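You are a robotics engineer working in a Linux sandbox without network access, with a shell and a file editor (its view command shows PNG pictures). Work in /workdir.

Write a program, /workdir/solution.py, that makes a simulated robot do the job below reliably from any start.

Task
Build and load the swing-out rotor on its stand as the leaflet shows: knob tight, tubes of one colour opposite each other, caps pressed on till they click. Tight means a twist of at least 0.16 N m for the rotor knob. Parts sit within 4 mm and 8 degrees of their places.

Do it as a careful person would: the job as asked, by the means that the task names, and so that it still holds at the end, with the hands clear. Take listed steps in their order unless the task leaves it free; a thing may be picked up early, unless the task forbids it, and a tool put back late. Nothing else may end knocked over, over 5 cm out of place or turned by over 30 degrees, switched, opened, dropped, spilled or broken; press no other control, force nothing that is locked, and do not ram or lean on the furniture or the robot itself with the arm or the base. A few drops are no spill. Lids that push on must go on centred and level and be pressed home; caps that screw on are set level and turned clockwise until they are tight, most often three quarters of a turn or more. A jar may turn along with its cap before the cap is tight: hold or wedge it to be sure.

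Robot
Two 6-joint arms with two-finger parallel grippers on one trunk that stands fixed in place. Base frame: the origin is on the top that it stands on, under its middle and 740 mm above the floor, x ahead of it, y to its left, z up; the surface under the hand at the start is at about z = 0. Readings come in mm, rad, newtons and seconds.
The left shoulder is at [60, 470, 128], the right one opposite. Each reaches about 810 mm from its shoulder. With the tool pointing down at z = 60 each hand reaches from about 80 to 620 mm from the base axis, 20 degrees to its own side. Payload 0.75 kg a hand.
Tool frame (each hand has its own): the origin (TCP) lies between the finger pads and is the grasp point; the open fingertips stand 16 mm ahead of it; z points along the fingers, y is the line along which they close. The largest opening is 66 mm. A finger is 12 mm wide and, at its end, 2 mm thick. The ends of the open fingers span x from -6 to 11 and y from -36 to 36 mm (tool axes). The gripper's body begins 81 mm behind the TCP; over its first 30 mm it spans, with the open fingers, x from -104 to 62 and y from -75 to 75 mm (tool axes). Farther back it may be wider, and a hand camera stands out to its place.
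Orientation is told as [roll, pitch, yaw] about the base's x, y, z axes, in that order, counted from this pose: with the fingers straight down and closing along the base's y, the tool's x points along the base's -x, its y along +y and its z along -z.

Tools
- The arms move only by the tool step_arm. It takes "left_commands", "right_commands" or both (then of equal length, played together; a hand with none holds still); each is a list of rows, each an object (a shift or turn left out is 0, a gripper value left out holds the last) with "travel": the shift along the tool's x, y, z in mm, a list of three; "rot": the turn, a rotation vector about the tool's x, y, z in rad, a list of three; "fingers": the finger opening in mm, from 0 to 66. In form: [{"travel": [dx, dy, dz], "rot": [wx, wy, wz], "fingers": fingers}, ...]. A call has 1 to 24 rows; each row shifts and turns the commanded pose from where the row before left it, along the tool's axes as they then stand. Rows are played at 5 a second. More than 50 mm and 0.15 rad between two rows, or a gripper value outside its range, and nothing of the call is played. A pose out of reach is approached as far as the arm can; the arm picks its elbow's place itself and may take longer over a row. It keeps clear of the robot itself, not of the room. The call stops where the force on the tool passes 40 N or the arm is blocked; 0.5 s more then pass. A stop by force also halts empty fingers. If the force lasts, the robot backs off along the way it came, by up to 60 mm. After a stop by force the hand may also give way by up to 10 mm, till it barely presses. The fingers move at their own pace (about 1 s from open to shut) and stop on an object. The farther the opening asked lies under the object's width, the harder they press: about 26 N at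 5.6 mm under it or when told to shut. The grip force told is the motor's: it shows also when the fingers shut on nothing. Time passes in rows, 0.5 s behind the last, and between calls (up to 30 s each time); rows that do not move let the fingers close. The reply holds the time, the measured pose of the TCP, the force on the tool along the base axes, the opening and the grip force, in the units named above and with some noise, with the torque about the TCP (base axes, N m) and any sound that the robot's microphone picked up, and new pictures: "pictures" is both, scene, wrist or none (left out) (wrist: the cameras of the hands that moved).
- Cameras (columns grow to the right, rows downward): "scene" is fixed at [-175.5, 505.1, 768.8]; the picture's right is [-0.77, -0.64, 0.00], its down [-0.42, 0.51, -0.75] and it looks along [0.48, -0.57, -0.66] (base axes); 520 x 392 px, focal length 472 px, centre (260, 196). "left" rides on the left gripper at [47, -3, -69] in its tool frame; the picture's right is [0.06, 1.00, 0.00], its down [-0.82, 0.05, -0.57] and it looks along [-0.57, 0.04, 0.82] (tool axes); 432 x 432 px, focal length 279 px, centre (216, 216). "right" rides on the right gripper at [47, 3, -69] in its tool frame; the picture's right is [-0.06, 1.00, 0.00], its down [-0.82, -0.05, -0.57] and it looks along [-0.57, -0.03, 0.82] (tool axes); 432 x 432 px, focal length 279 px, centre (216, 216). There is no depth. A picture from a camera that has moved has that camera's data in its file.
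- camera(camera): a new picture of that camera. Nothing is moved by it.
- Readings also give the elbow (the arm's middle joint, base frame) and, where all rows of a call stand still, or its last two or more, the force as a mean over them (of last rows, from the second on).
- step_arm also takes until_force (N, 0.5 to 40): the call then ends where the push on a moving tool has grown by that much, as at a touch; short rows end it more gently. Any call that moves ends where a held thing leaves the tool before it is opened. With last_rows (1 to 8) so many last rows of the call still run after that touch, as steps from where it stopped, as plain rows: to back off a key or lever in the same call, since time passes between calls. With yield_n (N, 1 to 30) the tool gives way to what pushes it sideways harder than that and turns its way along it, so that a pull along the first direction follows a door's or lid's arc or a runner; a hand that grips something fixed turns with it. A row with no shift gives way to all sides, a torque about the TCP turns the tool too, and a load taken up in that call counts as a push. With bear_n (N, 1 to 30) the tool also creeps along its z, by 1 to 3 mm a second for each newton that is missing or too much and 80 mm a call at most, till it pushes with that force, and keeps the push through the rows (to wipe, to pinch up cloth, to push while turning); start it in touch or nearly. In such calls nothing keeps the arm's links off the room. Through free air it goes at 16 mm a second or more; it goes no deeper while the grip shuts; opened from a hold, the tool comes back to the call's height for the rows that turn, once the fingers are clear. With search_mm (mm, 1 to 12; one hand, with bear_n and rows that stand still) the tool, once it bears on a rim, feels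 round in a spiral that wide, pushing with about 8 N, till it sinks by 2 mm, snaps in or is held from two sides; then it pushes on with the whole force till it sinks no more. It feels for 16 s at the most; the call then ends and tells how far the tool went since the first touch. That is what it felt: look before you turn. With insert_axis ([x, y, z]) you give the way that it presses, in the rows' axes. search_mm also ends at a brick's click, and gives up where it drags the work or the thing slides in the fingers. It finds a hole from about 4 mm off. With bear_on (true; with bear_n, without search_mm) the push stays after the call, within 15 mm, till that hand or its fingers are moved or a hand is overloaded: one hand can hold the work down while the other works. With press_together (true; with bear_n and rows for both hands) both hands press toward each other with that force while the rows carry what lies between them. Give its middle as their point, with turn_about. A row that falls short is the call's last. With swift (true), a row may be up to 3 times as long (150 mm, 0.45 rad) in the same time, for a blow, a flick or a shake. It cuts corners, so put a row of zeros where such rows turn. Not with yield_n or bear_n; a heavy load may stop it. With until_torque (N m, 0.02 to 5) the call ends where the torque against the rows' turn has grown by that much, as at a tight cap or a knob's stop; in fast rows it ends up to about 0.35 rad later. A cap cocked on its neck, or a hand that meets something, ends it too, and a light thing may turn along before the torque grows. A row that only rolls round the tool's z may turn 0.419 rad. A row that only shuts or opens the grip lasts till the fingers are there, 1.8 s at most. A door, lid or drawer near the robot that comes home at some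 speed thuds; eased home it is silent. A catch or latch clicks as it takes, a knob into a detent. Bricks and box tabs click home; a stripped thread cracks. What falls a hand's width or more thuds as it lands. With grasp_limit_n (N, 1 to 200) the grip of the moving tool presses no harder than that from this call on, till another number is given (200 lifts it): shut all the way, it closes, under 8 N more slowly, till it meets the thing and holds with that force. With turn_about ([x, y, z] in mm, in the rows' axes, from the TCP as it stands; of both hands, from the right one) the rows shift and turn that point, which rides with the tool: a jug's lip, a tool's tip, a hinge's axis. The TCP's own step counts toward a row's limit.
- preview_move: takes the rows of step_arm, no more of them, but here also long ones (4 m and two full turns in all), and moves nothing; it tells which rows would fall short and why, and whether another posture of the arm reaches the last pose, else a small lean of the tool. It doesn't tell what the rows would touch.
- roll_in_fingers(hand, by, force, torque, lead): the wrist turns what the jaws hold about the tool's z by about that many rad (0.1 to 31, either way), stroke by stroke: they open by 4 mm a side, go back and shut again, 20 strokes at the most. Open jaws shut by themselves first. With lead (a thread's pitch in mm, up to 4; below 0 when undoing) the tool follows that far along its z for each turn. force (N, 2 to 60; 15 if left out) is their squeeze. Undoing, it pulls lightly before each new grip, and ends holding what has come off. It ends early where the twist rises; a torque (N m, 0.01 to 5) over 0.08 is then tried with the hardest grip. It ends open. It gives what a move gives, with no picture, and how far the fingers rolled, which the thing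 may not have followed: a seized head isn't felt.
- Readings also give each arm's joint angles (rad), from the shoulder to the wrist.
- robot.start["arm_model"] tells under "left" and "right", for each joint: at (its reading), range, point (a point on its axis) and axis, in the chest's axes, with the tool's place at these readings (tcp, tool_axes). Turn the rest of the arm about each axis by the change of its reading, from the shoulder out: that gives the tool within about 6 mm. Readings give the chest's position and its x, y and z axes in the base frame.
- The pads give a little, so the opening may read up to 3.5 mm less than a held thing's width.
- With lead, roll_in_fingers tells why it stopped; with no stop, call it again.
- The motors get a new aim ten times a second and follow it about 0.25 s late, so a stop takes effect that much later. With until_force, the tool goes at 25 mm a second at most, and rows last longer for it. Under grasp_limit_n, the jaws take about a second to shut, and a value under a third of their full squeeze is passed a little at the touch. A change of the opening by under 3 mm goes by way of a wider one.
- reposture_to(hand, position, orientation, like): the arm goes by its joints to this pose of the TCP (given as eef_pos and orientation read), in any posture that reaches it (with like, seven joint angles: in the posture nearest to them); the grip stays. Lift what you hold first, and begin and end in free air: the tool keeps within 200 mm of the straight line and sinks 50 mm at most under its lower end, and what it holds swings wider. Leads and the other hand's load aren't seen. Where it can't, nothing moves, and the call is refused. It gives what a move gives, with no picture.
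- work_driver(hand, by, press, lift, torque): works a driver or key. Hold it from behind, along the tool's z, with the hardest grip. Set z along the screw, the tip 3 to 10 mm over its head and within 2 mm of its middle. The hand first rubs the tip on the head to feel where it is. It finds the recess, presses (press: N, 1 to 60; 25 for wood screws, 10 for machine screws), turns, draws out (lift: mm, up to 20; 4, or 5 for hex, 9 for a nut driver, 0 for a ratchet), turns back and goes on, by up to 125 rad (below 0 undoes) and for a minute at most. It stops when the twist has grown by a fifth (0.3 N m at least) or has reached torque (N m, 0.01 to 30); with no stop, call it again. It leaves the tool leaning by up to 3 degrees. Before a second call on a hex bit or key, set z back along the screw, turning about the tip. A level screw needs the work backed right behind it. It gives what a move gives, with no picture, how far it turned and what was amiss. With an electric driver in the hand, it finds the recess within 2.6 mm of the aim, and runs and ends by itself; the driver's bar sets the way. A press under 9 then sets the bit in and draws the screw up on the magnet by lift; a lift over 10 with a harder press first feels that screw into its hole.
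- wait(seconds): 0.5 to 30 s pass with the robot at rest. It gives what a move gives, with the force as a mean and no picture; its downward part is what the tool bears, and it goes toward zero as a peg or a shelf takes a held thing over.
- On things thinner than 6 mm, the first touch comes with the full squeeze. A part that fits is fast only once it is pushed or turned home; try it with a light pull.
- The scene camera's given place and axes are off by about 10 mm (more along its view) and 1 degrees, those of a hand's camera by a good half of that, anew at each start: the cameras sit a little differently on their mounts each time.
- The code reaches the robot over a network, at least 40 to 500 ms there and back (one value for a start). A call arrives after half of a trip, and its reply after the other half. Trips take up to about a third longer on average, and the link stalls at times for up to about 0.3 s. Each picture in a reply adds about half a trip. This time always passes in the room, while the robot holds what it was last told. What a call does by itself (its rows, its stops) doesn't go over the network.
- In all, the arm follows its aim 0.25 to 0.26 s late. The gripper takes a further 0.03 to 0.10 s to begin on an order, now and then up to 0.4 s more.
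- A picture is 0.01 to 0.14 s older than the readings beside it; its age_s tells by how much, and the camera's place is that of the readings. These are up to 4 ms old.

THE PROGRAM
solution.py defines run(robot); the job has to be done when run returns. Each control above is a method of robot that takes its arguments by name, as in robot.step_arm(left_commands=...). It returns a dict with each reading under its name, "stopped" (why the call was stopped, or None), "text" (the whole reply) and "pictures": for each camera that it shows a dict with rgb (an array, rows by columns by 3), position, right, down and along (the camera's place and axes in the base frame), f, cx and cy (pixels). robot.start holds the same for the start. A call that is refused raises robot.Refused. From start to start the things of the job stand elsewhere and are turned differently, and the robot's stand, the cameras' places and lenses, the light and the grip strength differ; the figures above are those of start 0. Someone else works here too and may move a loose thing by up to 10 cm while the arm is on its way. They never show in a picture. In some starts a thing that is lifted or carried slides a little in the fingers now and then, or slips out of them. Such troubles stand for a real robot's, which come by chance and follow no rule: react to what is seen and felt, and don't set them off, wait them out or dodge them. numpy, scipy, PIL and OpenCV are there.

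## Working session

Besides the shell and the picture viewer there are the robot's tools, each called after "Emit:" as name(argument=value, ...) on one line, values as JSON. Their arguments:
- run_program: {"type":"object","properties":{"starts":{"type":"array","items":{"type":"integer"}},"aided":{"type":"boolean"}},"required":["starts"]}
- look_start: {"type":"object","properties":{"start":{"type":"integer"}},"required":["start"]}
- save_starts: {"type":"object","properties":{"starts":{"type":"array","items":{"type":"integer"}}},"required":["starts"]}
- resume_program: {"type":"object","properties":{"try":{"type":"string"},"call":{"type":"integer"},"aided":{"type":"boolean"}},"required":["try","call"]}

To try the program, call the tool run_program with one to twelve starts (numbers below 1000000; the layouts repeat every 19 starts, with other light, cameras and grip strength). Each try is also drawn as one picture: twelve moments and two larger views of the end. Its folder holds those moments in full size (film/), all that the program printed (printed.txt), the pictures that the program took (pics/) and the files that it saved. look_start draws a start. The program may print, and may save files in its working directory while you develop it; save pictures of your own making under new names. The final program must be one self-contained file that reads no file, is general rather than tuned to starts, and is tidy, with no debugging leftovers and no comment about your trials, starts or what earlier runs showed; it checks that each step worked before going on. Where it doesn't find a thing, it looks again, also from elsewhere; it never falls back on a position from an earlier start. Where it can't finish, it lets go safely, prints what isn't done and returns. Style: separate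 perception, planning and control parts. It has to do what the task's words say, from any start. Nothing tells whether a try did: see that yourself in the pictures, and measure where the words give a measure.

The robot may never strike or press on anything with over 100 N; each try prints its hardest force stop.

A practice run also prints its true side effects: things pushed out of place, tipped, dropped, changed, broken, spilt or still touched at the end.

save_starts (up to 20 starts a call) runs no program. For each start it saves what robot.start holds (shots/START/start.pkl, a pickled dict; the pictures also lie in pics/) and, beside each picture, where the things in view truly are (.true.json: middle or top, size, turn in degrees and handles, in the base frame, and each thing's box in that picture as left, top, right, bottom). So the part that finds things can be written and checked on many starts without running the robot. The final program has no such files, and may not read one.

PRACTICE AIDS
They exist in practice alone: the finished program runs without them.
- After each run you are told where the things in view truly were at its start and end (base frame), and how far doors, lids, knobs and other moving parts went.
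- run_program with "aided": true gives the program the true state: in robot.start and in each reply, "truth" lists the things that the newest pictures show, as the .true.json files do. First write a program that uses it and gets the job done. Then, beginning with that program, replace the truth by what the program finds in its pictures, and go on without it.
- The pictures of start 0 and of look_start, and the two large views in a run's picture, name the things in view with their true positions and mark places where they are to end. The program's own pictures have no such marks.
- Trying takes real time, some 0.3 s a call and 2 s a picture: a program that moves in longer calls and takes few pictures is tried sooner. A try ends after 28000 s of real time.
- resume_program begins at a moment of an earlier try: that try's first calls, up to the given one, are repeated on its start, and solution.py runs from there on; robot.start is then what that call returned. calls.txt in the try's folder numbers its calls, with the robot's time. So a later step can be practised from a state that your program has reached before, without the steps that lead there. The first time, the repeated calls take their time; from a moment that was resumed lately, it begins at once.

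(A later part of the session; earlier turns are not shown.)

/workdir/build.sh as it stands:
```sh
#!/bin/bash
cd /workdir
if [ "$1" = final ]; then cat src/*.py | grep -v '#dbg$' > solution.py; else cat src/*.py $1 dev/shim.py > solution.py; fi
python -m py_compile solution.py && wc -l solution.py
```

```bash
cd /workdir && cat src/00_head.py src/10_geometry.py src/20_shapes.py
```

```text
"""Builds and loads a swing-out centrifuge rotor with two arms.

The file has five parts: geometry, perception, planning, control and the job itself.
Lengths are in mm, angles in rad, and poses are 4 x 4 matrices in the base frame.
"""
import itertools
import math
from dataclasses import dataclass
from functools import cached_property

import cv2
import numpy as np
from scipy import sparse
from scipy.sparse.csgraph import connected_components, dijkstra
from scipy.spatial.distance import cdist
from scipy.spatial.transform import Rotation

# ======================================================================================
# Geometry: poses and arm kinematics
# ======================================================================================

DEG = math.pi / 180
UP = np.array([0.0, 0.0, 1.0])
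SIDES = ("left", "right")


def shift(x=0.0, y=0.0, z=0.0):
    """Pure translations; the arguments may be arrays."""
    position = np.stack(np.broadcast_arrays(x, y, z), axis=-1)
    result = np.zeros(position.shape[:-1] + (4, 4)) + np.eye(4)
    result[..., :3, 3] = position
    return result


def turn(axis, angle):
    """Pure rotations about "x", "y" or "z"; the angle may be an array."""
    i, j = {"x": (1, 2), "y": (2, 0), "z": (0, 1)}[axis]
    result = np.zeros(np.shape(angle) + (4, 4)) + np.eye(4)
    result[..., i, i] = result[..., j, j] = np.cos(angle)
    result[..., j, i] = np.sin(angle)
    result[..., i, j] = -result[..., j, i]
    return result


def make_pose(rotation, position):
    result = np.eye(4)
    result[:3, :3] = rotation
    result[:3, 3] = position
    return result


def inverse(pose):
    return make_pose(pose[:3, :3].T, -pose[:3, :3].T @ pose[:3, 3])


def apply(pose, points):
    """Carries points by a pose, or by each of a stack of poses."""
    points = np.asarray(points, float)
    if pose.ndim == 2:
        return points @ pose[:3, :3].T + pose[:3, 3]
    return points @ pose[:, :3, :3].transpose(0, 2, 1) + pose[:, None, :3, 3]


def nudge(pose, delta):
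    """Shifts a pose by delta[:3] and turns it about its origin by the vector delta[3:]."""
    delta = np.asarray(delta, float)
    return make_pose(cv2.Rodrigues(delta[3:])[0] @ pose[:3, :3], pose[:3, 3] + delta[:3])


def difference(pose, origin):
    """The nudge that leads from origin to pose."""
    spin = Rotation.from_matrix(pose[:3, :3] @ origin[:3, :3].T).as_rotvec()
    return np.r_[pose[:3, 3] - origin[:3, 3], spin]


def norm(vectors):
    return np.sqrt(np.sum(np.square(vectors), axis=-1))


def unit(vectors):
    vectors = np.asarray(vectors, float)
    return vectors / np.maximum(norm(vectors), 1e-9)[..., None]


def bearing(vector):
    return math.atan2(vector[1], vector[0])


def wrap(angle, period=2 * math.pi):
    return (angle + period / 2) % period - period / 2


def lean(pose):
    """The angle between a pose's z axis and the vertical."""
    return math.acos(float(np.clip(pose[2, 2], -1, 1)))


FINGERS_DOWN = turn("y", math.pi)


def hand_attitude(heading, tilt, roll=0.0):
    """Fingers down and rolled about the vertical, then tilted to point toward a heading."""
    return turn("z", heading) @ turn("y", -np.asarray(tilt)) @ turn("z", roll) @ FINGERS_DOWN


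class Chain:
    """Kinematics of one arm: waist, shoulder, elbow, forearm roll, wrist pitch, wrist roll."""

    LOWER = np.array([-3.0, -1.75, 0.33, -2.9, 0.22, -2.97])
    UPPER = np.array([3.0, 1.17, 3.00, 2.9, 2.12, 2.97])
    LINK = 300.0
    ELBOW_SETBACK = 59.55
    HAND_LENGTH = 199.75

    def __init__(self, shoulder, offsets=(0.0,) * 6):
        self.shoulder = shoulder
        self.offsets = np.array(offsets)

    def frames(self, joints):
        """Poses of the upper arm, the forearm and the tool."""
        q = np.moveaxis(joints + self.offsets, -1, 0)
        upper = self.shoulder @ turn("z", q[0]) @ turn("y", q[1])
        fore = upper @ shift(self.ELBOW_SETBACK, 0, self.LINK) @ turn("y", q[2] - math.pi / 2)
        wrist = fore @ shift(self.LINK) @ turn("x", q[3]) @ turn("y", q[4]) @ turn("x", q[5])
        return upper, fore, wrist @ shift(self.HAND_LENGTH) @ turn("y", math.pi / 2)

    def tool(self, joints):
        return self.frames(joints)[2]

    def solve(self, tool):
        """Joint angles for one tool pose or a stack of them (elbow up, wrist bent down)."""
        local = inverse(self.shoulder) @ tool
        x, y, z = np.moveaxis(local[..., :3, 3] - self.HAND_LENGTH * local[..., :3, 2], -1, 0)
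        upper, fore = math.hypot(self.ELBOW_SETBACK, self.LINK), self.LINK
        setback = math.atan2(self.ELBOW_SETBACK, self.LINK)
        cosine = np.clip((x * x + y * y + z * z - upper**2 - fore**2) / (2 * upper * fore), -1, 1)
        bend = np.arccos(cosine)
        waist = np.arctan2(y, x)
        rise = np.arctan2(np.hypot(x, y), z) - np.arctan2(fore * np.sin(bend), upper + fore * cosine)
        rest = turn("y", math.pi / 2 - rise - bend) @ turn("z", -waist) @ local @ turn("y", -math.pi / 2)
        joints = [waist, rise - setback, bend + setback,
                  np.arctan2(rest[..., 1, 0], -rest[..., 2, 0]),
                  np.arccos(np.clip(rest[..., 0, 0], -1, 1)),
                  np.arctan2(rest[..., 0, 1], rest[..., 0, 2])]
        return np.stack(joints, axis=-1) - self.offsets

    @classmethod
    def slack(cls, joints):
        """How far the joints stay from their limits; below 0 the pose is out of reach."""
        return np.minimum(joints - cls.LOWER, cls.UPPER - joints).min(axis=-1)

    def jacobian(self, joints):
        tools = self.tool(joints + np.vstack([np.zeros(6), 1e-5 * np.eye(6)]))
        return np.array([difference(tool, tools[0]) for tool in tools[1:]]).T / 1e-5


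class Readings:
    """Translates between one arm's raw readings and joint angles."""

    def __init__(self, start, side):
        self.side = side
        model = start["arm_model"][side]
        self.chain = Chain(shift(*np.add(model["point"][1], [0, 0, start["chest position"][2]])))
        mirror = model["axis"][0][2]
        self.signs = np.array([mirror, 1, 1, mirror, 1, mirror])

    def tool(self, reply):
        attitude = Rotation.from_euler("xyz", reply[self.side + "_orientation"]).as_matrix()
        return make_pose(attitude, reply[self.side + "_eef_pos"]) @ FINGERS_DOWN

    def joints(self, reply):
        """The coarsely told joint angles, sharpened by the finely told tool pose."""
        told = np.delete(reply[self.side + "_joint angles"], 2) * self.signs
        weight = np.array([10, 10, 10, 2000, 2000, 2000.0])
        system = np.vstack([self.chain.jacobian(told) * weight[:, None], 700 * np.eye(6)])
        error = np.r_[difference(self.tool(reply), self.chain.tool(told)) * weight, np.zeros(6)]
        return told + np.linalg.lstsq(system, error, rcond=None)[0]

    def posture_request(self, joints):
        tool = self.chain.tool(joints)
        attitude = Rotation.from_matrix((tool @ FINGERS_DOWN)[:3, :3]).as_euler("xyz")
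        return {"hand": self.side, "position": tool[:3, 3].tolist(), "orientation": attitude.tolist(),
                "like": np.insert(joints * self.signs, 2, 0.0).tolist()}


# ======================================================================================
# Geometry: the parts
# ======================================================================================

def ring(radius, height, count=28):
    """Points and tangents of a level circle, as rows of six numbers."""
    angle = (np.arange(count) + 0.5) * 2 * math.pi / count
    cosine, sine = np.cos(angle), np.sin(angle)
    return np.column_stack([radius * cosine, radius * sine, np.full(count, height), -sine, cosine, np.zeros(count)])


def line(start, end, spacing=7.0):
    """Points and tangents of a straight edge."""
    along = np.subtract(end, start)
    count = max(round(norm(along) / spacing), 1)
    return np.hstack([start + (np.arange(count)[:, None] + 0.5) / count * along, np.tile(unit(along), (count, 1))])


def loop(*corners):
    return np.vstack([line(a, b) for a, b in zip(corners, corners[1:] + corners[:1])])


def carry_edges(pose, edges):
    return np.hstack([apply(pose, edges[:, :3]), edges[:, 3:] @ pose[:3, :3].T])


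def crossing(start, along, low, high):
    """Where rays enter and leave a slab, as shares of their length."""
    along = np.where(np.abs(along) < 1e-9, 1e-9, along)
    first, second = (low - start) / along, (high - start) / along
    return np.minimum(first, second), np.maximum(first, second)


class Drum:
    """A solid cylinder about the z axis of its pose."""

    def __init__(self, radius, low, high, pose=np.eye(4)):
        self.radius, self.low, self.high = radius, low, high
        self.pose, self.inward = pose, inverse(pose)

    def flanks(self, eye):
        """The two straight edges of the silhouette."""
        eye = apply(self.inward, eye)
        half = math.acos(self.radius / max(norm(eye[:2]), self.radius))
        edge = line((self.radius, 0, self.low), (self.radius, 0, self.high), min(self.radius, 6.0))
        return np.vstack([carry_edges(self.pose @ turn("z", bearing(eye) + side), edge) for side in (-half, half)])

    def hides(self, points, eye, growth):
        start = apply(self.inward, points)
        along = apply(self.inward, eye) - start
        enter, leave = crossing(start[:, 2], along[:, 2], self.low - growth, self.high + growth)
        squared = np.sum(along[:, :2] ** 2, axis=1) + 1e-9
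        nearest = -np.sum(start[:, :2] * along[:, :2], axis=1) / squared
        spread = nearest**2 - (np.sum(start[:, :2] ** 2, axis=1) - (self.radius + growth) ** 2) / squared
        half = np.sqrt(np.maximum(spread, 0))
        return np.maximum(np.maximum(enter, nearest - half), 0) < np.minimum(np.minimum(leave, nearest + half), 1)

    def distance(self, points):
        local = apply(self.inward, points)
        sideways = norm(local[..., :2]) - self.radius
        lengthways = np.maximum(self.low - local[..., 2], local[..., 2] - self.high)
        return np.hypot(np.maximum(sideways, 0), np.maximum(lengthways, 0))


class Block:
    """A solid box along the axes of its pose."""

    def __init__(self, corner, opposite, pose=np.eye(4)):
        self.low, self.high = np.minimum(corner, opposite), np.maximum(corner, opposite)
        self.inward = inverse(pose)

    def flanks(self, eye):
        return np.zeros((0, 6))

    def hides(self, points, eye, growth):
        start = apply(self.inward, points)
        enter, leave = crossing(start, apply(self.inward, eye) - start, self.low - growth, self.high + growth)
        return np.maximum(enter.max(axis=1), 0) < np.minimum(leave.min(axis=1), 1)

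    def distance(self, points):
        local = apply(self.inward, points)
        return norm(local - np.clip(local, self.low, self.high))


@dataclass(eq=False)
class Shape:
    """A kind of part. Its origin is the middle of its foot, and z is its axis."""

    name: str
    number: int
    radius: float
    height: float
    solids: list
    edges: list
    colour: str
    colour_points: list
    period: float = 0.0  # the turn after which it looks the same; 0 if it is round
    opaque: bool = True

    def hides(self, points, eye, growth):
        return np.any([solid.hides(points, eye, growth) for solid in self.solids], axis=0)

    def outline(self, eye):
        """The edges that an eye sees, all in the part's own axes."""
        edges = np.vstack(self.edges + [solid.flanks(eye) for solid in self.solids])
        return edges[~self.hides(edges[:, :3], eye, -0.3)]


QUARTERS = turn("z", np.arange(4) * math.pi / 2)
PIN_HEIGHT = 68.5
PIN_AXES = shift(z=PIN_HEIGHT) @ turn("x", np.array([-0.5, 0.5]) * math.pi)


def rotor_shape():
    solids, edges = [Drum(19, 12, 38)], [ring(19, 38)]
    for quarter in QUARTERS:
        solids.append(Block((0, -30, 0), (42, 30, 12), quarter))
        own = [line((42, -20, 12), (42, 20, 12)), line((8.4, -8.4, 38), (8.4, 8.4, 38), 5),
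               carry_edges(shift(30, 30), ring(12, 12, 12)[:3])]
        for inner, outer in ((20.3, 28.8), (-20.3, -28.8)):
            solids += [Block((40, inner, 0), (83.5, outer, 10), quarter), Block((40, inner, 10), (65, outer, 20), quarter),
                       Block((78.5, inner, 10), (83.5, outer, 20), quarter)]
            own += [loop((near, inner, 20), (far, inner, 20), (far, outer, 20), (near, outer, 20))
                    for near, far in ((40, 64.5), (79, 83.5))]
            own += [line((42, y, 0), (83.5, y, 0)) for y in (inner, outer)]
            own += [line((83.5, y, 0), (83.5, y, 20)) for y in (inner, outer)] + [line((83.5, inner, 0), (83.5, outer, 0))]
        edges.append(carry_edges(quarter, np.vstack(own)))
    marks = apply(QUARTERS, [(28, 0, 12), (55, 24.5, 15), (55, -24.5, 15)]).reshape(-1, 3)
    return Shape("rotor", 1, 88, 38, solids, edges, "grey", marks, math.pi / 2)


def tube_shape(colour):
    return Shape(colour + " tube", 2, 10.5, 120, [Drum(10.5, 110.5, 120), Drum(7.8, 20, 110.5)],
                 [ring(10.5, 120, 20), ring(10.5, 110.5, 20)], colour, ring(4, 115, 4)[:, :3])


STAND = Shape("stand", 1, 57.5, 134,
              [Drum(57.5, 0, 8), Drum(20, 8, 76.3), Block((-8, -8, 76), (8, 8, 112)), Drum(4.9, 114, 133)],
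              [ring(57.5, 8, 48), ring(57.5, 0, 48), ring(20, 76.3), ring(4, 134, 10)]
              + [carry_edges(quarter, line((8, 8, 77), (8, 8, 111), 4)) for quarter in QUARTERS],
              "black", ring(42, 8, 12)[:, :3], math.pi / 2)
ROTOR = rotor_shape()
COLLAR = Shape("collar", 1, 16, 12, [Drum(15.9, 0, 12)], [ring(15.9, 12), ring(15.9, 0), ring(6.1, 12, 14)],
               "yellow", ring(11, 8, 6)[:, :3])
KNOB = Shape("knob", 1, 19, 28, [Drum(18.7, 12.5, 27.5), Drum(13, 0, 12.5)], [ring(18.6, 27.5), ring(18.7, 12.5)],
             "black", ring(11, 20, 6)[:, :3])
BUCKET = Shape("bucket", 4, 19, 90, [Drum(19, 0, 90)] + [Drum(3.4, 19, 28, axis) for axis in PIN_AXES],
               [ring(19, 90), ring(19, 0), ring(15.9, 89.8, 16)] + [carry_edges(axis, ring(3.4, 28, 6)) for axis in PIN_AXES],
               "dark", line((0, 0, 0), (0, 0, 90), 15)[:, :3], math.pi)
ADAPTER = Shape("adapter", 4, 14.8, 99, [Drum(14.8, 0, 99)], [ring(14.8, 99), ring(14.8, 0), ring(9.4, 98.8, 14)],
                "yellow", line((0, 0, 0), (0, 0, 99), 16)[:, :3])
TUBES = (tube_shape("red"), tube_shape("blue"))
CAP = Shape("cap", 4, 22, 55, [Drum(20.8, 6.5, 54.5), Drum(22.3, 0, 6.5)], [ring(20.7, 54.5), ring(22.3, 0)],
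            "milky", np.vstack([ring(10, height, 3) for height in (15, 30, 45)])[:, :3], opaque=False)
RACK = Shape("rack", 1, 90, 50, [Block((-85, -20, 0), (85, 20, 50))],
             [loop((-85, -20, 50), (85, -20, 50), (85, 20, 50), (-85, 20, 50))], "grey", line((-84, 14, 50), (84, 14, 50), 28)[:, :3], math.pi)
LEAFLET_SLANT = turn("y", 30 * DEG)
LEAFLET = Shape("leaflet", 1, 340, 266, [Block((0, -210, 0), (100, 210, 307), LEAFLET_SLANT)],
                [carry_edges(LEAFLET_SLANT, loop((0, -210, 7), (0, 210, 7), (0, 210, 307), (0, -210, 307)))],
                "grey", apply(LEAFLET_SLANT, line((0, -240, 100), (0, 240, 100), 80)[:, :3]), 2 * math.pi)
WALL = Shape("wall", 2, 3000, 1500, [Block((0, -2000, 0), (1000, 2000, 1500))], [], "grey", [], opaque=False)


@dataclass(eq=False)
class Part:
    """One thing in the room."""

    shape: Shape
    pose: np.ndarray
    seat: "Part" = None  # what it has been mounted on

    @property
    def foot(self):
        return self.pose[:3, 3]

    @property
    def middle(self):
        return self.foot + self.pose[:3, 2] * self.shape.height / 2

    @property
    def size(self):
        """The radius of a ball about the middle that holds the part."""
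        return math.hypot(self.shape.radius, self.shape.height / 2)

    def hides(self, points, eye):
        inward = inverse(self.pose)
        return self.shape.hides(apply(inward, points), apply(inward, eye), 0.7)

    def distance(self, points):
        local = apply(inverse(self.pose), points)
        return np.min([solid.distance(local) for solid in self.shape.solids], axis=0)
```

```bash
cd /workdir && cat src/50_planning.py src/60_control.py
```

```text
# ======================================================================================
# Planning
# ======================================================================================

class Trouble(Exception):
    """A step did not work out."""


@dataclass
class Handling:
    """How a kind of part is gripped and mounted."""

    width: float  # between the fingers
    pinches: tuple  # heights on the part at which it may be pinched, the best first
    entry: float  # how far above its place it begins to slide in
    hover: float  # how far above its place it is clear of everything
    most_tilt: float = 60 * DEG


HANDLING = {
    ROTOR: Handling(38, (24,), 37, 70, 50 * DEG),
    COLLAR: Handling(32, (10.5,), 20, 32, 40 * DEG),
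    KNOB: Handling(37.5, (19,), 8, 22, 0),
    BUCKET: Handling(38, (80, 85), 75, 88),
    ADAPTER: Handling(29.6, (89,), 87, 100),
    CAP: Handling(41.6, (38,), 9, 58, 40 * DEG),
    **{shape: Handling(21, (114,), 96, 108, 70 * DEG) for shape in TUBES},
}
PINCH_POINT = np.array([2.5, 0, 8])
HEADINGS = np.arange(24) * 15 * DEG
STANDOFF = 60.0


def grasps_for(shape, most_tilt, upending):
    """Tool poses in a part's axes, by kind of grasp and heading, and each kind's drawback."""
    handling = HANDLING[shape]
    pinch_point = PINCH_POINT * [shape is not KNOB, 1, 1]
    grasps, drawbacks = [], []
    for rank, height in enumerate(handling.pinches + (shape.height / 2,) * upending):
        for tilt in np.arange(-most_tilt, most_tilt + 0.01, 10 * DEG):
            grasps.append(shift(z=height) @ hand_attitude(HEADINGS, tilt) @ shift(*-pinch_point))
            drawbacks.append(rank + (tilt / (30 * DEG)) ** 2 + 0.3 * (tilt < -0.01))
    return np.array(grasps), np.array(drawbacks)


@dataclass
class Transfer:
    """A way to take a part to a goal."""

    arm: "Arm"
    part: Part
    grasp: np.ndarray  # the tool's pose in the part's axes
    goal: np.ndarray
    seat: Part  # what the part is mounted on at the goal, or None for the table
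    cost: float


class Planner:
    """Chooses grasps, viewpoints and paths that keep the arms clear of everything."""

    ROOMY = 30.0

    def __init__(self, things, arms):
        self.things, self.arms = things, arms
        self.chance = np.random.default_rng(0)

    def partner(self, arm):
        return next(other for other in self.arms if other is not arm)

    def gaps(self, points, radii, ignore=(), extra=()):
        """How far balls stay from the room, as far as it matters."""
        gaps = np.minimum(points[..., 2] - radii, self.ROOMY)
        radii = np.broadcast_to(radii, gaps.shape)
        for thing in self.things:
            if thing not in ignore:
                near = norm(points - thing.middle) - radii < thing.size + self.ROOMY
                if near.any():
                    gaps[near] = np.minimum(gaps[near], thing.distance(points[near]) - radii[near])
        for balls in extra:
            gaps = np.minimum(gaps, balls.distance(points.reshape(-1, 3)).reshape(gaps.shape) - radii)
        return gaps

    def clearance(self, arm, postures, extra=()):
        """How far an arm, with what it holds, stays from the room in each posture."""
        balls = arm_balls(arm.model.chain, postures, arm.opening)
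        gaps = self.gaps(balls.centres, balls.radii, [arm.load], extra).min(axis=1)
        if arm.load:
            points = apply(arm.model.chain.tool(postures) @ arm.hold, skin(arm.load.shape))
            gaps = np.minimum(gaps, self.gaps(points, 2.0, [arm.load], extra).min(axis=1))
        return gaps

    def pose_costs(self, arm, tools, opening, part, pose):
        """How awkward each tool pose is; infinite where it is out of reach or blocked."""
        postures = arm.model.chain.solve(tools)
        slack = Chain.slack(postures)
        costs = np.full(len(tools), np.inf)
        able = slack > 0.03
        balls = arm_balls(arm.model.chain, postures[able], opening)
        gaps = self.gaps(balls.centres, balls.radii, [part])
        for solid in part.shape.solids[1:]:
            gaps = np.minimum(gaps, solid.distance(apply(inverse(pose), balls.centres)) - balls.radii)
        tight = np.maximum(np.min(gaps / (0.4 + 0.05 * balls.radii), axis=1), 1e-3)
        costs[able] = np.where(tight > 1, 1.5 / tight, np.inf) + 0.04 / slack[able] + 0.1 * postures[able, 3] ** 2
        return costs

    def visit_costs(self, arm, part, pose, grasps, rise):
        """How awkward it is to come to each grasp along the fingers and to leave it straight up."""
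        tools = pose @ grasps.reshape(-1, 4, 4)
        width = HANDLING[part.shape].width
        costs = np.where(np.abs(tools[:, 2, 1]) < 0.15, 0, np.inf)
        for back, up, opening in ((0, rise, width), (0, 0, width + 16), (0, 0, width), (0, rise / 2, width),
                                  (STANDOFF / 2, 0, width + 16), (STANDOFF, 0, WIDE_OPEN)):
            able = np.isfinite(costs)
            costs[able] += self.pose_costs(arm, shift(z=up) @ tools[able] @ shift(z=-back), opening, part, pose) / 2
        return costs.reshape(grasps.shape[:2])

    def transfers(self, part, goal, seat=None):
        """The best way for each arm to take a part to a goal on a seat or on the table."""
        handling = HANDLING[part.shape]
        upending = max(lean(part.pose), lean(goal)) > 0.5
        most_tilt = 140 * DEG if upending else 50 * DEG
        grasps, drawbacks = grasps_for(part.shape, handling.most_tilt if seat else most_tilt, upending and not seat)
        spins = np.arange(0, len(HEADINGS), round(part.shape.period / HEADINGS[1]) if seat and part.shape.period else 1)
        level = turn("z", bearing(part.pose[2]) * upending)
        found = []
        for arm in self.arms:
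            taking = self.visit_costs(arm, part, part.pose, level @ grasps, lift_for(part)) + drawbacks[:, None]
            if np.isfinite(taking).any():
                leaving = self.visit_costs(arm, part, goal, grasps, handling.hover if seat else 30)
                costs = np.array([taking + np.roll(leaving, -spin, axis=1) for spin in spins])
                spin, kind, heading = np.unravel_index(costs.argmin(), costs.shape)
                spun_goal = goal @ turn("z", HEADINGS[spins[spin]]) @ inverse(level)
                found.append(Transfer(arm, part, level @ grasps[kind, heading], spun_goal, seat, costs.min()))
        return [way for way in found if np.isfinite(way.cost)]

    def free_spots(self, part, floor, stand):
        """A few roomy places of the floor that the arms reach well, the best first."""
        room = np.min([thing.distance(floor + [0, 0, 8]) for thing in self.things if thing is not part], axis=0)
        room = np.minimum(room, norm(floor - stand.foot) - ROTOR.radius - 10)
        nearest = min(self.arms, key=lambda arm: norm(arm.model.chain.shoulder[:3, 3] - stand.foot))
        reach = norm((floor - nearest.model.chain.shoulder[:3, 3])[:, :2])
        costs = norm(floor - part.foot) / 200 + (80 / np.maximum(room, 1)) ** 3 + ((reach - 380) / 120) ** 4
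        costs[room < part.shape.radius + 22] = np.inf
        spots = []
        while len(spots) < 6 and np.isfinite(costs.min()):
            spots.append(floor[costs.argmin()])
            costs[norm(floor - spots[-1]) < 70] = np.inf
        return spots

    def path(self, arm, goal):
        """Postures that lead an arm to the goal posture."""
        extra = [self.partner(arm).balls]
        ends = np.array([arm.joints, goal])
        at_ends = self.clearance(arm, ends, extra)
        for margin, count in ((24, 80), (16, 200), (8, 400)):
            nodes = np.vstack([ends, self.waypoints(arm, ends, count, margin, extra)])
            lengths = cdist(nodes * JOINT_LEVERS, nodes * JOINT_LEVERS) + 30
            checked = set()
            for _ in range(150):
                before = dijkstra(lengths, indices=0, return_predecessors=True)[1]
                route = [1]
                while route[0] > 0:
                    route.insert(0, before[route[0]])
                if route[0] < 0:
                    break
                for leg in set(zip(route, route[1:])) - checked:
                    postures = np.linspace(*nodes[list(leg)], int(lengths[leg] / 10))
                    needed = np.min(at_ends - 1 + 0.15 * cdist(postures * JOINT_LEVERS, ends * JOINT_LEVERS), axis=1)
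                    if np.any(self.clearance(arm, postures, extra) < np.minimum(needed, margin)):
                        lengths[leg] = 0
                        break
                    checked.add(leg)
                else:
                    return nodes[route[1:]]
        raise Trouble(f"there is no clear way for the {arm.side} arm")

    def waypoints(self, arm, ends, count, margin, extra):
        """Clear postures above and beside the direct way between two postures."""
        shares = np.clip(self.chance.uniform(-0.3, 1.3, (count, 1)), 0, 1)
        aside = self.chance.normal(0, 1, (2, count)) * self.chance.uniform(0, 120, count)
        direct = ends[0] + shares * (ends[1] - ends[0])
        postures = arm.model.chain.solve(shift(*aside, self.chance.uniform(0, 200, count)) @ arm.model.chain.tool(direct))
        postures = np.clip(postures, Chain.LOWER + 0.05, Chain.UPPER - 0.05)
        return postures[self.clearance(arm, postures, extra) >= margin]

    def viewpoints(self, arm, targets, distance, elevation, busy=(), ignore=(), earlier=(), screens=()):
        """Postures from which an arm's camera sees points well, each with its cost, the best first."""
        middle = targets.mean(axis=0)
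        heading, steepness, away = (axis.ravel() for axis in np.meshgrid(
            HEADINGS, np.arange(15, 90, 10) * DEG, distance * np.array([0.85, 1, 1.2, 1.45, 1.8])))
        sight = turn("y", -BEST_SIGHT)[:3, 2]
        tools = (shift(*middle) @ hand_attitude(heading, math.pi / 2 - steepness - BEST_SIGHT)
                 @ shift(*(-arm.model.mount[:3, 3] - away[:, None] * sight).T))
        postures = arm.model.chain.solve(tools)
        eyes = (tools @ arm.model.mount)[:, :3, 3]
        costs = 4 * np.abs(np.log(away / distance)) + ((steepness - elevation) / (25 * DEG)) ** 2 + 0.3 * postures[:, 3] ** 2
        costs += norm((postures - arm.joints) * JOINT_LEVERS) / 1000
        for eye in earlier:
            costs += 6 * np.exp(-(norm(unit(eyes - middle) - unit(eye - middle)) / 0.5) ** 2)
        able = np.flatnonzero(Chain.slack(postures) > 0.08)
        able = able[self.clearance(arm, postures[able], busy) > 22]
        screens = [thing for thing in self.things if thing.shape.opaque and thing not in ignore] + list(screens)
        able = able[np.argsort(costs[able])[:40]]
        for index in able:
            costs[index] += 8 * np.mean(np.any([screen.hides(targets, eyes[index]) for screen in screens], axis=0))
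        return [(costs[index], postures[index]) for index in able[np.argsort(costs[able])]]


JOINT_LEVERS = np.array([420, 420, 320, 130, 200, 90])
BEST_SIGHT = 22 * DEG  # from the fingers' line to the middle of the part of the picture that they leave free


def lift_for(part):
    return 62.0 if part.shape in TUBES else 30.0


# Where each part belongs, in the axes of what carries it.
ROTOR_PLACE = shift(z=76.3)
COLLAR_PLACE = shift(z=38)
KNOB_PLACE = shift(z=12)
BUCKET_PLACES = QUARTERS @ shift(71.7, 0, 13.4 - PIN_HEIGHT)
ADAPTER_PLACE = shift(z=3)
TUBE_PLACE = shift(z=3)
CAP_PLACE = shift(z=81)


# ======================================================================================
# Control
# ======================================================================================

class LagModel:
    """Learns how far each joint comes to rest from its command, through weight and friction."""

    def __init__(self):
        # For each joint: sag per load, friction, friction per load, and a slowly wandering rest.
        self.terms = np.zeros((6, 4))
        self.terms[1:3, 0] = 0.002, 0.004
        self.terms[:, 1] = -0.004, -0.005, -0.007, -0.001, -0.002, -0.005
        self.doubt = np.tile(np.diag([0.002, 0.002, 0.001, 0.002]) ** 2, (6, 1, 1))

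    @staticmethod
    def _causes(chain, joints, way):
        upper, fore, tool = chain.frames(joints)
        wrist = apply(fore, [300, 0, 0])
        masses = [(8.2, apply(upper, [40, 0, 205])), (5.2, apply(fore, [140, 0, 0])),
                  (6.9, apply(tool, [-12, 0, -108]))]
        load = np.zeros(6)
        for joint, pivot, borne in ((1, upper[:3, 3], masses), (2, fore[:3, 3], masses[1:]), (4, wrist, masses[2:])):
            load[joint] = sum(weight * np.cross(UP, at - pivot) @ upper[:3, 1] for weight, at in borne) / 1000
        return np.column_stack([load, way, way * np.abs(load), np.ones(6)])

    def lag(self, chain, joints, way):
        return (self._causes(chain, joints, way) * self.terms).sum(axis=1)

    def learn(self, chain, joints, way, lag, travel):
        self.doubt[:, 3, 3] += 0.001**2 + 0.003**2 * min(norm(travel), 1.0)
        for joint, causes in enumerate(self._causes(chain, joints, way)):
            if abs(way[joint]) > 0.99:
                gain = self.doubt[joint] @ causes / (causes @ self.doubt[joint] @ causes + 0.002**2)
                self.terms[joint] += gain * np.clip(lag[joint] - causes @ self.terms[joint], -0.03, 0.03)
                self.doubt[joint] -= np.outer(gain, causes @ self.doubt[joint])

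    def load_changed(self):
        self.doubt[[1, 2, 4], 3, 3] += 0.006**2


class Arm:
    """Moves one arm in terms of joint angles and true poses."""

    ROWS_PER_CALL = 24
    STILL = {"travel": [0.0, 0.0, 0.0]}

    def __init__(self, robot, side):
        self.robot, self.side = robot, side
        self.model = ArmModel(robot.start, side)
        self.told = self.model.readings.chain
        self.lags = LagModel()
        self.way = np.zeros(6)
        self.load = None  # the part in the fingers
        self.hold = np.eye(4)  # its pose in tool axes
        self.clicks = 0
        self._read(robot.start)
        self.command = self.joints.copy()
        self.command_known = False

    @property
    def tool(self):
        return self.model.chain.tool(self.joints)

    @property
    def balls(self):
        return arm_balls(self.model.chain, self.joints, self.opening)

    def _read(self, reply):
        self.reply = reply
        self.joints = self.model.readings.joints(reply)
        self.opening = reply[self.side + "_gripper_width"]
        self.force = np.array(reply[self.side + "_force"])
        self.clicks += "click" in reply["text"]

    def _step(self, rows, **options):
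        self._read(self.robot.step_arm(**{self.side + "_commands": rows}, **options))
        if self.reply["stopped"] or "out of reach" in self.reply["text"]:
            self.command = self.joints.copy()
            self.command_known = "measured one" in self.reply["text"]
            raise Trouble(f"the {self.side} arm was stopped: {self.reply['stopped'] or 'out of reach'}")

    def take_hold_of_command(self):
        """Gives the arm an absolute command, from which relative rows can be counted."""
        if not self.command_known:
            self.command = self._command_for(self.joints)
            self._read(self.robot.reposture_to(**self.model.readings.posture_request(self.command)))
            self.command_known = True

    def _command_for(self, joints):
        return np.clip(joints - self.lags.lag(self.told, joints, self.way), Chain.LOWER - 0.03, Chain.UPPER + 0.03)

    def send(self, commands):
        """Plays joint commands as they are, one row each."""
        tools = self.told.tool(np.vstack([self.command, commands]))
        steps = [difference(inverse(a) @ b, np.eye(4)) for a, b in zip(tools, tools[1:])]
        rows = [{"travel": step[:3].tolist(), "rot": step[3:].tolist()} for step in steps]
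        for first in range(0, len(rows), self.ROWS_PER_CALL):
            self._step(rows[first:first + self.ROWS_PER_CALL])
        self.command = np.array(commands[-1])

    def follow(self, postures, pace=40.0, free=True):
        """Goes through postures at up to pace mm a row; in free air it learns its lag."""
        start = self.joints
        corners = np.vstack([start, postures])
        fine = np.vstack([start] + [np.linspace(a, b, 21)[1:] for a, b in zip(corners, corners[1:])])
        tools = self.told.tool(fine)
        spin = Rotation.from_matrix(tools[1:, :3, :3] @ tools[:-1, :3, :3].transpose(0, 2, 1)).magnitude()
        effort = np.maximum(norm(np.diff(tools[:, :3, 3], axis=0)), 330 * spin)
        progress = np.r_[0, np.cumsum(effort + 1e-6)]
        strides = [0.3 * pace]
        while sum(strides) < progress[-1]:
            strides.insert(len(strides) // 2, min(0.3 + 0.35 * (len(strides) // 2), 1) * pace)
        stops = np.cumsum(strides) * progress[-1] / sum(strides)
        commands, last = [self.command], start
        for joints in np.column_stack([np.interp(stops, progress, column) for column in fine.T]):
            self.way = np.clip(self.way + (joints - last) / 0.0012, -1, 1)
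            command, last = self._command_for(joints), joints
            step = difference(self.told.tool(command), self.told.tool(commands[-1]))
            pieces = math.ceil(max(norm(step[:3]) / 48, norm(step[3:]) / 0.144, 1e-9))
            commands += list(np.linspace(commands[-1], command, pieces + 1)[1:])
        self.send(commands[1:])
        if free:
            self.lags.learn(self.told, self.joints, self.way, self.joints - self.command, self.joints - start)

    def glide(self, tool, pace=20.0, free=True):
        """Moves the tool along a straight line."""
        start = self.tool
        step = difference(tool, start)
        shares = np.linspace(0, 1, 2 + int(norm(step[:3]) / 6))[1:]
        postures = self.model.chain.solve(np.array([nudge(start, share * step) for share in shares]))
        if Chain.slack(postures).min() < -0.03:
            raise Trouble(f"a pose is out of the {self.side} arm's reach")
        self.follow(postures, pace, free)

    def grip(self, opening):
        self._step([{"fingers": float(opening)}, self.STILL])

    def look(self):
        self._step([self.STILL], pictures="wrist")
        return View(self.model, self.reply)
```

```bash
cd /workdir && cat src/70_job.py dev/shim.py dev/resume.py exp/knob.py
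```

```text
# ======================================================================================
# The job
# ======================================================================================

# Stations high above the table, as x, y, z and the hand's heading, tilt and roll in degrees.
SURVEY = {
    "left": [(330, 260, 270, 0, 0, -30), (370, 200, 240, 0, 0, -90), (330, 190, 270, -45, 5, -110), (380, 130, 260, 0, 0, -175),
             (270, 310, 280, 0, 0, -120), (220, 190, 280, 0, 0, -50), (200, 90, 270, 0, 0, 10), (330, 70, 250, 0, 0, 50),
             (350, 60, 230, -55, 25, 50), (310, 80, 260, 0, -10, -20), (330, 60, 230, -70, 25, 0), (240, 30, 270, -70, 5, -40),
             (280, -60, 240, -65, 30, 100), (260, 100, 220, 0, 25, -30)],
    "right": [(370, -420, 270, 0, 0, 0), (380, -390, 240, 0, 0, -55), (350, -370, 270, 0, -14, -115), (390, -410, 230, 10, 15, 10),
              (380, -300, 280, 0, -3, 75), (380, -240, 270, 30, 8, 120), (300, -220, 280, 45, -8, 135), (360, -170, 240, 0, 0, 90),
              (330, -190, 270, 45, -12, 0), (350, -170, 220, 90, 22, -80), (330, -160, 270, 0, 0, -40), (280, -110, 270, 60, 0, -160),
              (190, -130, 280, 70, -8, -165), (220, -150, 270, 0, 0, 20), (260, -30, 230, 60, 25, -75), (280, -20, 260, 65, 15, 50),
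              (340, -40, 230, 50, 20, -110)],
}
PARKING = {"left": (330, 330, 300, 0, 0, -25), "right": (370, -410, 300, 0, 0, 10)}


def station_pose(x, y, z, *angles):
    return shift(x, y, z) @ hand_attitude(*np.multiply(angles, DEG))


class Job:
    def __init__(self, robot):
        self.robot = robot
        self.arms = [Arm(robot, side) for side in SIDES]
        self.scene = Scene([arm.model for arm in self.arms])
        self.things = self.scene.things
        self.planner = Planner(self.things, self.arms)

    # ---- moving and looking

    def travel(self, arm, joints):
        arm.take_hold_of_command()
        arm.follow(self.planner.path(arm, joints), 30 if arm.load else 45)

    def travel_to(self, arm, tool):
        joints = arm.model.chain.solve(tool)
        if Chain.slack(joints) < -0.02:
            raise Trouble(f"a pose is out of the {arm.side} arm's reach")
        self.travel(arm, joints)

    def park(self, arm):
        self.travel_to(arm, station_pose(*PARKING[arm.side]))

    def look(self, arm):
        view = arm.look()
        view.screens = [self.planner.partner(arm).balls]
        return view

    def survey(self):
        for arm in self.arms:
            arm.take_hold_of_command()
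            self.park(arm)
        views = []
        for arm in self.arms:
            for station in SURVEY[arm.side]:
                self.travel_to(arm, station_pose(*station))
                views.append(self.look(arm))
            self.park(arm)
        self.scene.learn(views)
        note('found', [(p.shape.name, *p.middle.round().astype(int).tolist()) for p in self.things], 'missing', [s.name for s in self.scene.missing()])  #dbg

    def make_way(self, way):
        """Sends the other arm where it is clear of a transfer and sees its end."""
        arm, helper, shape = way.arm, self.planner.partner(way.arm), way.part.shape
        hover = HANDLING[shape].hover if way.seat else 30
        tools = [shift(z=up) @ pose @ way.grasp @ shift(z=-back) for pose in (way.part.pose, way.goal)
                 for up, back in ((0, 0), (hover, 0), (0, STANDOFF), (hover + 40, 0))]
        busy = [arm.balls] + [arm_balls(arm.model.chain, arm.model.chain.solve(tool), HANDLING[shape].width) for tool in tools]
        targets = apply(way.goal, line((0, 0, hover - 15), (0, 0, hover + 0.7 * shape.height), 8)[:, :3])
        busy.append(Balls(targets[[0, -1]], np.full(2, shape.radius + 10.0)))
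        choices = self.planner.viewpoints(helper, targets, 220, 35 * DEG, busy, [way.part, self.scene.stand], [(tools[5] @ arm.model.mount)[:3, 3]], screens=[busy[6]])
        note('helper', helper.side, [round(c, 1) for c, _ in choices[:3]])  #dbg
        if choices:
            self.travel(helper, choices[0][1])
        else:
            self.park(helper)

    # ---- handling

    def take(self, way):
        arm, part = way.arm, way.part
        width = HANDLING[part.shape].width
        note('TAKE', part.shape.name, part.middle, arm.side, 'tilt', round(math.acos(-way.grasp[2, 2]) / DEG), 'cost', way.cost, 'to', way.goal[:3, 3])  #dbg
        self.make_way(way)
        self.travel_to(arm, part.pose @ way.grasp @ shift(z=-STANDOFF))
        view = self.look(arm)
        fit = fit_resting(part, [view], self.things, 6)
        note(' refit', difference(fit.pose, part.pose) * U6, fit.support, fit.evidence); snap('take', [view], part.shape, fit.pose, self.things)  #dbg
        if fit.support < 0.45:
            raise Trouble(f"the {part.shape.name} is not where it was")
        part.pose = fit.pose
        arm.grip(width + 16)
        arm.glide(part.pose @ way.grasp @ shift(z=-22))
        arm.glide(part.pose @ way.grasp, 10)
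        note(' at grasp', difference(arm.tool, part.pose @ way.grasp) * U6)  #dbg
        arm.grip(0)
        note(' closed', arm.opening, arm.reply[arm.side + '_finger_force'], difference(arm.tool, part.pose @ way.grasp) * U6)  #dbg
        if abs(arm.opening - width + 1.5) > 4:
            raise Trouble(f"the fingers missed the {part.shape.name}")
        arm.load, arm.hold = part, inverse(arm.tool) @ part.pose
        arm.lags.load_changed()
        arm.glide(shift(*(lift_for(part) * (part.pose[:3, 2] if lean(part.pose) < 0.2 else UP))) @ arm.tool, 12)

    def observe_load(self, arm, slack=4.0):
        """Measures how the part sits in the fingers."""
        part = arm.load
        views = [self.look(each) for each in self.arms]
        if arm.opening < HANDLING[part.shape].width - 6:
            raise Trouble(f"the {part.shape.name} slipped out of the fingers")
        part.pose = arm.tool @ arm.hold
        fit = fit_part(part, views, self.things, [2, 0.7, 2, 0.02, 0.1, 0.03], arm.tool @ shift(*PINCH_POINT), slack)
        note('  held', difference(inverse(arm.tool) @ fit.pose, arm.hold) * U6, round(fit.support, 2), fit.evidence, arm.opening); snap('held', views, part.shape, fit.pose, self.things)  #dbg
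        part.pose, arm.hold = fit.pose, inverse(arm.tool) @ fit.pose
        return views

    def carry_to(self, arm, pose, pace=10.0, free=True):
        arm.glide(pose @ inverse(arm.hold), pace, free)
        arm.load.pose = arm.tool @ arm.hold
        note('  moved', round(pose[2, 3], 1), difference(arm.load.pose, pose) * U6, 'F', arm.force)  #dbg
        return arm.load.foot - pose[:3, 3]

    def let_go(self, arm):
        arm.grip(HANDLING[arm.load.shape].width + 16)
        arm.load = None
        arm.lags.load_changed()
        arm.glide(arm.tool @ shift(z=-STANDOFF))
        arm.grip(WIDE_OPEN)

    def put_down(self, way):
        arm, part = way.arm, way.part
        self.travel_to(arm, shift(z=30) @ way.goal @ inverse(arm.hold))
        self.observe_load(arm)
        self.carry_to(arm, shift(z=8) @ way.goal)
        self.carry_to(arm, shift(z=-0.5) @ way.goal, 5, False)
        self.let_go(arm)
        part.pose = way.goal
        views = [self.look(each) for each in self.arms]
        fit = fit_resting(part, views, self.things)
        note(' put', difference(fit.pose, part.pose) * U6, fit.support); snap('put', views, part.shape, fit.pose, self.things)  #dbg
        part.pose = fit.pose

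    def insert(self, way):
        arm, part, goal = way.arm, way.part, way.goal
        handling = HANDLING[part.shape]
        self.travel_to(arm, shift(z=handling.hover) @ goal @ inverse(arm.hold))
        self.observe_load(arm)
        for height in STEPS[part.shape]:
            self.carry_to(arm, shift(z=height) @ goal, 8, height > handling.entry)
            self.observe_load(arm, 2)
            note('   off', height, difference(part.pose, shift(z=height) @ goal) * U6)  #dbg
        if part.shape is KNOB:
            for _ in range(3):
                arm._read(self.robot.roll_in_fingers(hand=arm.side, by=20, force=25, torque=0.25, lead=1.5))
                note('rolled', difference(arm.tool @ arm.hold, goal) * U6, arm.joints, arm.reply[arm.side + '_torque'])
                break
            arm.command_known = False
            arm.take_hold_of_command()
        self.let_go(arm)
        part.pose, part.seat = goal, way.seat
        views = [self.look(each) for each in self.arms]
        fit = fit_part(part, views, self.things, [2, 2, 5, 0.03, 0.03, 0.05], shift(*part.middle), 6)
        note(' MOUNTED', difference(fit.pose, part.pose) * U6, fit.support); snap('done', views, part.shape, fit.pose, self.things)  #dbg
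        part.pose = fit.pose

    def set_aside(self, part):
        for spot in self.planner.free_spots(part, self.scene.floor, self.scene.stand):
            ways = self.planner.transfers(part, shift(*spot))
            if ways:
                way = min(ways, key=lambda way: way.cost)
                self.take(way)
                self.put_down(way)
                return
        raise Trouble(f"the {part.shape.name} cannot be reached")

    def clear_stand(self):
        stand = self.scene.stand
        room = [Block((0, -40, 0), (91, 40, 200), stand.pose @ quarter) for quarter in QUARTERS]
        for part in sorted(self.scene.loose(), key=lambda part: -part.middle[2]):
            if min(block.distance(part.middle) for block in room) < part.shape.radius + 14:
                self.set_aside(part)

    def mount(self, shape, places):
        places = list(places)
        while places:
            ways = [(way, index) for index, (seat, place) in enumerate(places[:1]) for part in self.scene.loose(shape) if lean(part.pose) < 0.3
                    for way in self.planner.transfers(part, seat.pose @ place, seat)]
            if not ways:
                self.set_aside(self.scene.loose(shape)[0])
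                continue
            way, index = min(ways, key=lambda entry: entry[0].cost)
            self.take(way)
            self.insert(way)
            del places[index]

    def do(self):
        self.survey()
        self.clear_stand()
        of = self.scene.all_of
        self.mount(ROTOR, [(self.scene.stand, ROTOR_PLACE)])
        self.mount(COLLAR, [(of(ROTOR)[0], COLLAR_PLACE)])
        self.mount(KNOB, [(of(COLLAR)[0], KNOB_PLACE)])
        self.mount(BUCKET, [(of(ROTOR)[0], place) for place in BUCKET_PLACES])
        self.mount(ADAPTER, [(bucket, ADAPTER_PLACE) for bucket in of(BUCKET)])
        adapters = sorted(of(ADAPTER), key=lambda part: abs(part.foot[1] - self.scene.stand.foot[1]))
        self.mount(TUBES[0], [(adapter, TUBE_PLACE) for adapter in adapters[:2]])
        self.mount(TUBES[1], [(adapter, TUBE_PLACE) for adapter in adapters[2:]])
        self.mount(CAP, [(bucket, CAP_PLACE) for bucket in of(BUCKET)])


STEPS = {ROTOR: (62, 42, 28, 10, 0), COLLAR: (24, 12, 0), KNOB: (12, 3), BUCKET: (80, 66, 15, 0), ADAPTER: (91, 76, 12), CAP: (30, 14, 4, -6, -16),
         TUBES[0]: (100, 70, 3), TUBES[1]: (100, 70, 3)}


def run(robot):
    Job(robot).do()


# ---- development shim ----
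import pickle as _pk, time as _time, traceback as _tb, zlib as _z
class _Rec:
    def __init__(s,r):
        s._r=r;s.start=r.start;s.Refused=r.Refused;s.f=open('log.pkl','wb');s.n=0;s._dump('start',{},r.start)
    def _dump(s,name,kw,o):
        o=dict(o);P={}
        for k,p in (o.get('pictures') or {}).items():
            p=dict(p);p['rgb']=cv2.imencode('.webp',np.ascontiguousarray(p['rgb']),[cv2.IMWRITE_WEBP_QUALITY,101])[1];P[k]=p
        o['pictures']=P;_pk.dump((name,kw,o),s.f);s.f.flush()
    def __getattr__(s,name):
        def call(**kw):
            _checkpoint(s.n)
            try: o=getattr(s._r,name)(**kw)
            except s.Refused as e:
                print('  !! refused',name,e);s._dump(name,kw,{'refused':str(e)});raise
            s.n+=1;s._dump(name,kw,o);s.last=o
            ex=[l[:260] for l in o['text'].split('\n') if not l.startswith(('left_','right_','clock','chest','left joints','right joints','hardest','stops so'))]
            if ex: print('  !!',s.n,name,ex)
            return o
        return call
def note(*a):
    print(f'[{_REC.n} {_time.time()-_T0:.0f}s]',*[' '.join(f'{y:.1f}' for y in x.ravel()).join('()') if isinstance(x,np.ndarray) else f'{x:.2f}' if isinstance(x,float) else str(x).replace('np.float64','') for x in a])
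U6=np.array([1,1,1,1/DEG,1/DEG,1/DEG])
def snap(tag,views,shape,pose,others,size=256):
    p=Part(shape,pose);R=[];others=[o for o in others if o.shape is not shape or norm(o.middle-p.middle)>15]
    for v in views:
        uv,d=v.project(p.middle);h=min(max(p.size*1.2,45)*v.focal/max(d,20),216);uv=np.clip(uv,h,432-h);k=size/2/h
        A=np.array([[k,0,size/2-k*uv[0]],[0,k,size/2-k*uv[1]]])
        im=cv2.warpAffine(v.rgb,A,(size,size),flags=cv2.INTER_CUBIC);im=(255*(im/255.)**.7).astype(np.uint8)
        for q in visible_outline(shape,pose,v,in_the_way(p,others,v))[1]: cv2.circle(im,tuple(np.round((A@np.r_[q,1])*16).astype(int).tolist()),12,(255,0,255),-1,cv2.LINE_AA,4)
        im=im[::-1,::-1,::-1].copy();cv2.putText(im,f'{_REC.n} {tag}',(2,size-4),0,.45,(0,255,255),1,cv2.LINE_AA);R.append(im)
    cv2.imwrite(f's{_REC.n:04}_{tag}_{shape.name[:3]}.jpg',np.vstack(R))
_JOB=None;_CK=open('state.pkl','wb');_floor=[None]
_init=Job.__init__
def _init2(s,r):
    global _JOB
    _init(s,r);_JOB=s
Job.__init__=_init2
def _checkpoint(n):
    j=_JOB
    if j is None or j.scene.stand is None: return
    ix=lambda p:j.things.index(p) if p in j.things else None
    S=dict(n=n,things=[(p.shape.name,p.pose,ix(p.seat),{k:v for k,v in vars(p).items() if k not in('shape','pose','seat')}) for p in j.things],
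      arms=[dict(errors=a.model.errors,told=a.model.told_mount,colour=a.model.table_colour,terms=a.lags.terms,doubt=a.lags.doubt,load=ix(a.load),v={k:getattr(a,k) for k in('way','hold','command','command_known')}) for a in j.arms])
    if _floor[0] is not j.scene.floor: _floor[0]=j.scene.floor;S['floor']=j.scene.floor.astype(np.int16);S['ymax']=j.scene.spots[:,1].max()
    _pk.dump(S,_CK);_CK.flush()
def _restore(robot,S):
    robot.start.setdefault('arm_model',S['start']['arm_model'])
    st=robot.start;robot.start=S['start'];j=Job(robot);robot.start=st
    SH={s.name:s for s in list(globals().values())+list(TUBES) if isinstance(s,Shape)}
    j.things[:]=[Part(SH[t[0]],t[1]) for t in S['things']]
    for p,t in zip(j.things,S['things']): p.seat=None if t[2] is None else j.things[t[2]];vars(p).update(t[3])
    j.scene.stand=j.scene.all_of(STAND)[0];j.scene.floor=S['floor']*1.;j.scene.spots=j.scene.spots[j.scene.spots[:,1]<=S['ymax']]
    for a,d in zip(j.arms,S['arms']):
        a.model.set_errors(d['errors']);a.model.table_colour=d['colour'];a.lags.terms=d['terms'];a.lags.doubt=d['doubt'];a.load=None if d['load'] is None else j.things[d['load']];vars(a).update(d['v']);a._read(st)
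    return j
_T0=_time.time()
np.set_printoptions(suppress=True,linewidth=200)
_run=run
def run(robot):
    global _REC
    _REC=_Rec(robot)
    try: _run(_REC)
    except BaseException as e: print('CRASH',' < '.join(f'{f.name}:{f.lineno}' for f in _tb.extract_tb(e.__traceback__)[::-1]),repr(e))
    print('real',round(_time.time()-_T0),'cpu',round(_time.process_time()))
    print(' '*2600)
import sys,glob,pickle,zlib,base64,os
d=glob.glob(f'/workdir/runs/{sys.argv[1]}')[0];n=int(sys.argv[2]);f=open(d+'/state.pkl','rb');S={}
while S.get('n')!=n: S.update(pickle.load(f))
st=pickle.load(open(d+'/log.pkl','rb'))[2]
if 'left' not in st['pictures'] or 'arm_model' not in st: st=pickle.load(open('/tmp/laststart.pkl','rb'))
for p in st['pictures'].values(): p.pop('rgb',0)
pickle.dump(st,open('/tmp/laststart.pkl','wb'));S['start']=st
x=open(sys.argv[3]).read() if len(sys.argv)>3 else 'def experiment(j): j.work()\n'
open('/tmp/res.py','w').write(x+f'''
def run(robot):
    import base64
    experiment(_restore(robot,_pk.loads(_z.decompress(base64.b64decode({base64.b64encode(zlib.compress(pickle.dumps(S)))!r})))))
''')
os.system('/workdir/build.sh /tmp/res.py')
class Stop(Exception): pass
_ins=Job.insert
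def ins(self,way):
    if way.part.shape is not KNOB: return _ins(self,way)
    arm,part,goal=way.arm,way.part,way.goal
    q=arm.model.chain.solve(goal@inverse(arm.hold));goal=goal@turn('z',q[5]+2.4)
    self.travel_to(arm, shift(z=22) @ goal @ inverse(arm.hold));self.observe_load(arm)
    for h in (12,3): self.carry_to(arm, shift(z=h) @ goal, 8, h>8)
    self.observe_load(arm,2)
    for stroke in range(4):
        for k in range(12):
            try: arm._step([{'rot':[0,0,.2]}]*2,until_torque=0.5)
            except Trouble as e: note(e);break
            arm.command[5]+=.4
            note('turn',arm.command[5],arm.joints[5],(arm.tool@arm.hold-goal)[:3,3],arm.reply['right_torque'],arm.force,arm.opening)
        self.observe_load(arm,2);note('KNOB',part.foot-goal[:3,3])
        arm.grip(56)
        for k in range(2): d=(-2.4-arm.command[5])/(2-k);arm._step([{'rot':[0,0,d/7]}]*7);arm.command[5]+=d;note('back',arm.reply['right_torque'])
        arm.grip(0);arm.hold=inverse(arm.tool)@part.pose
    raise Stop()
Job.insert=ins
```

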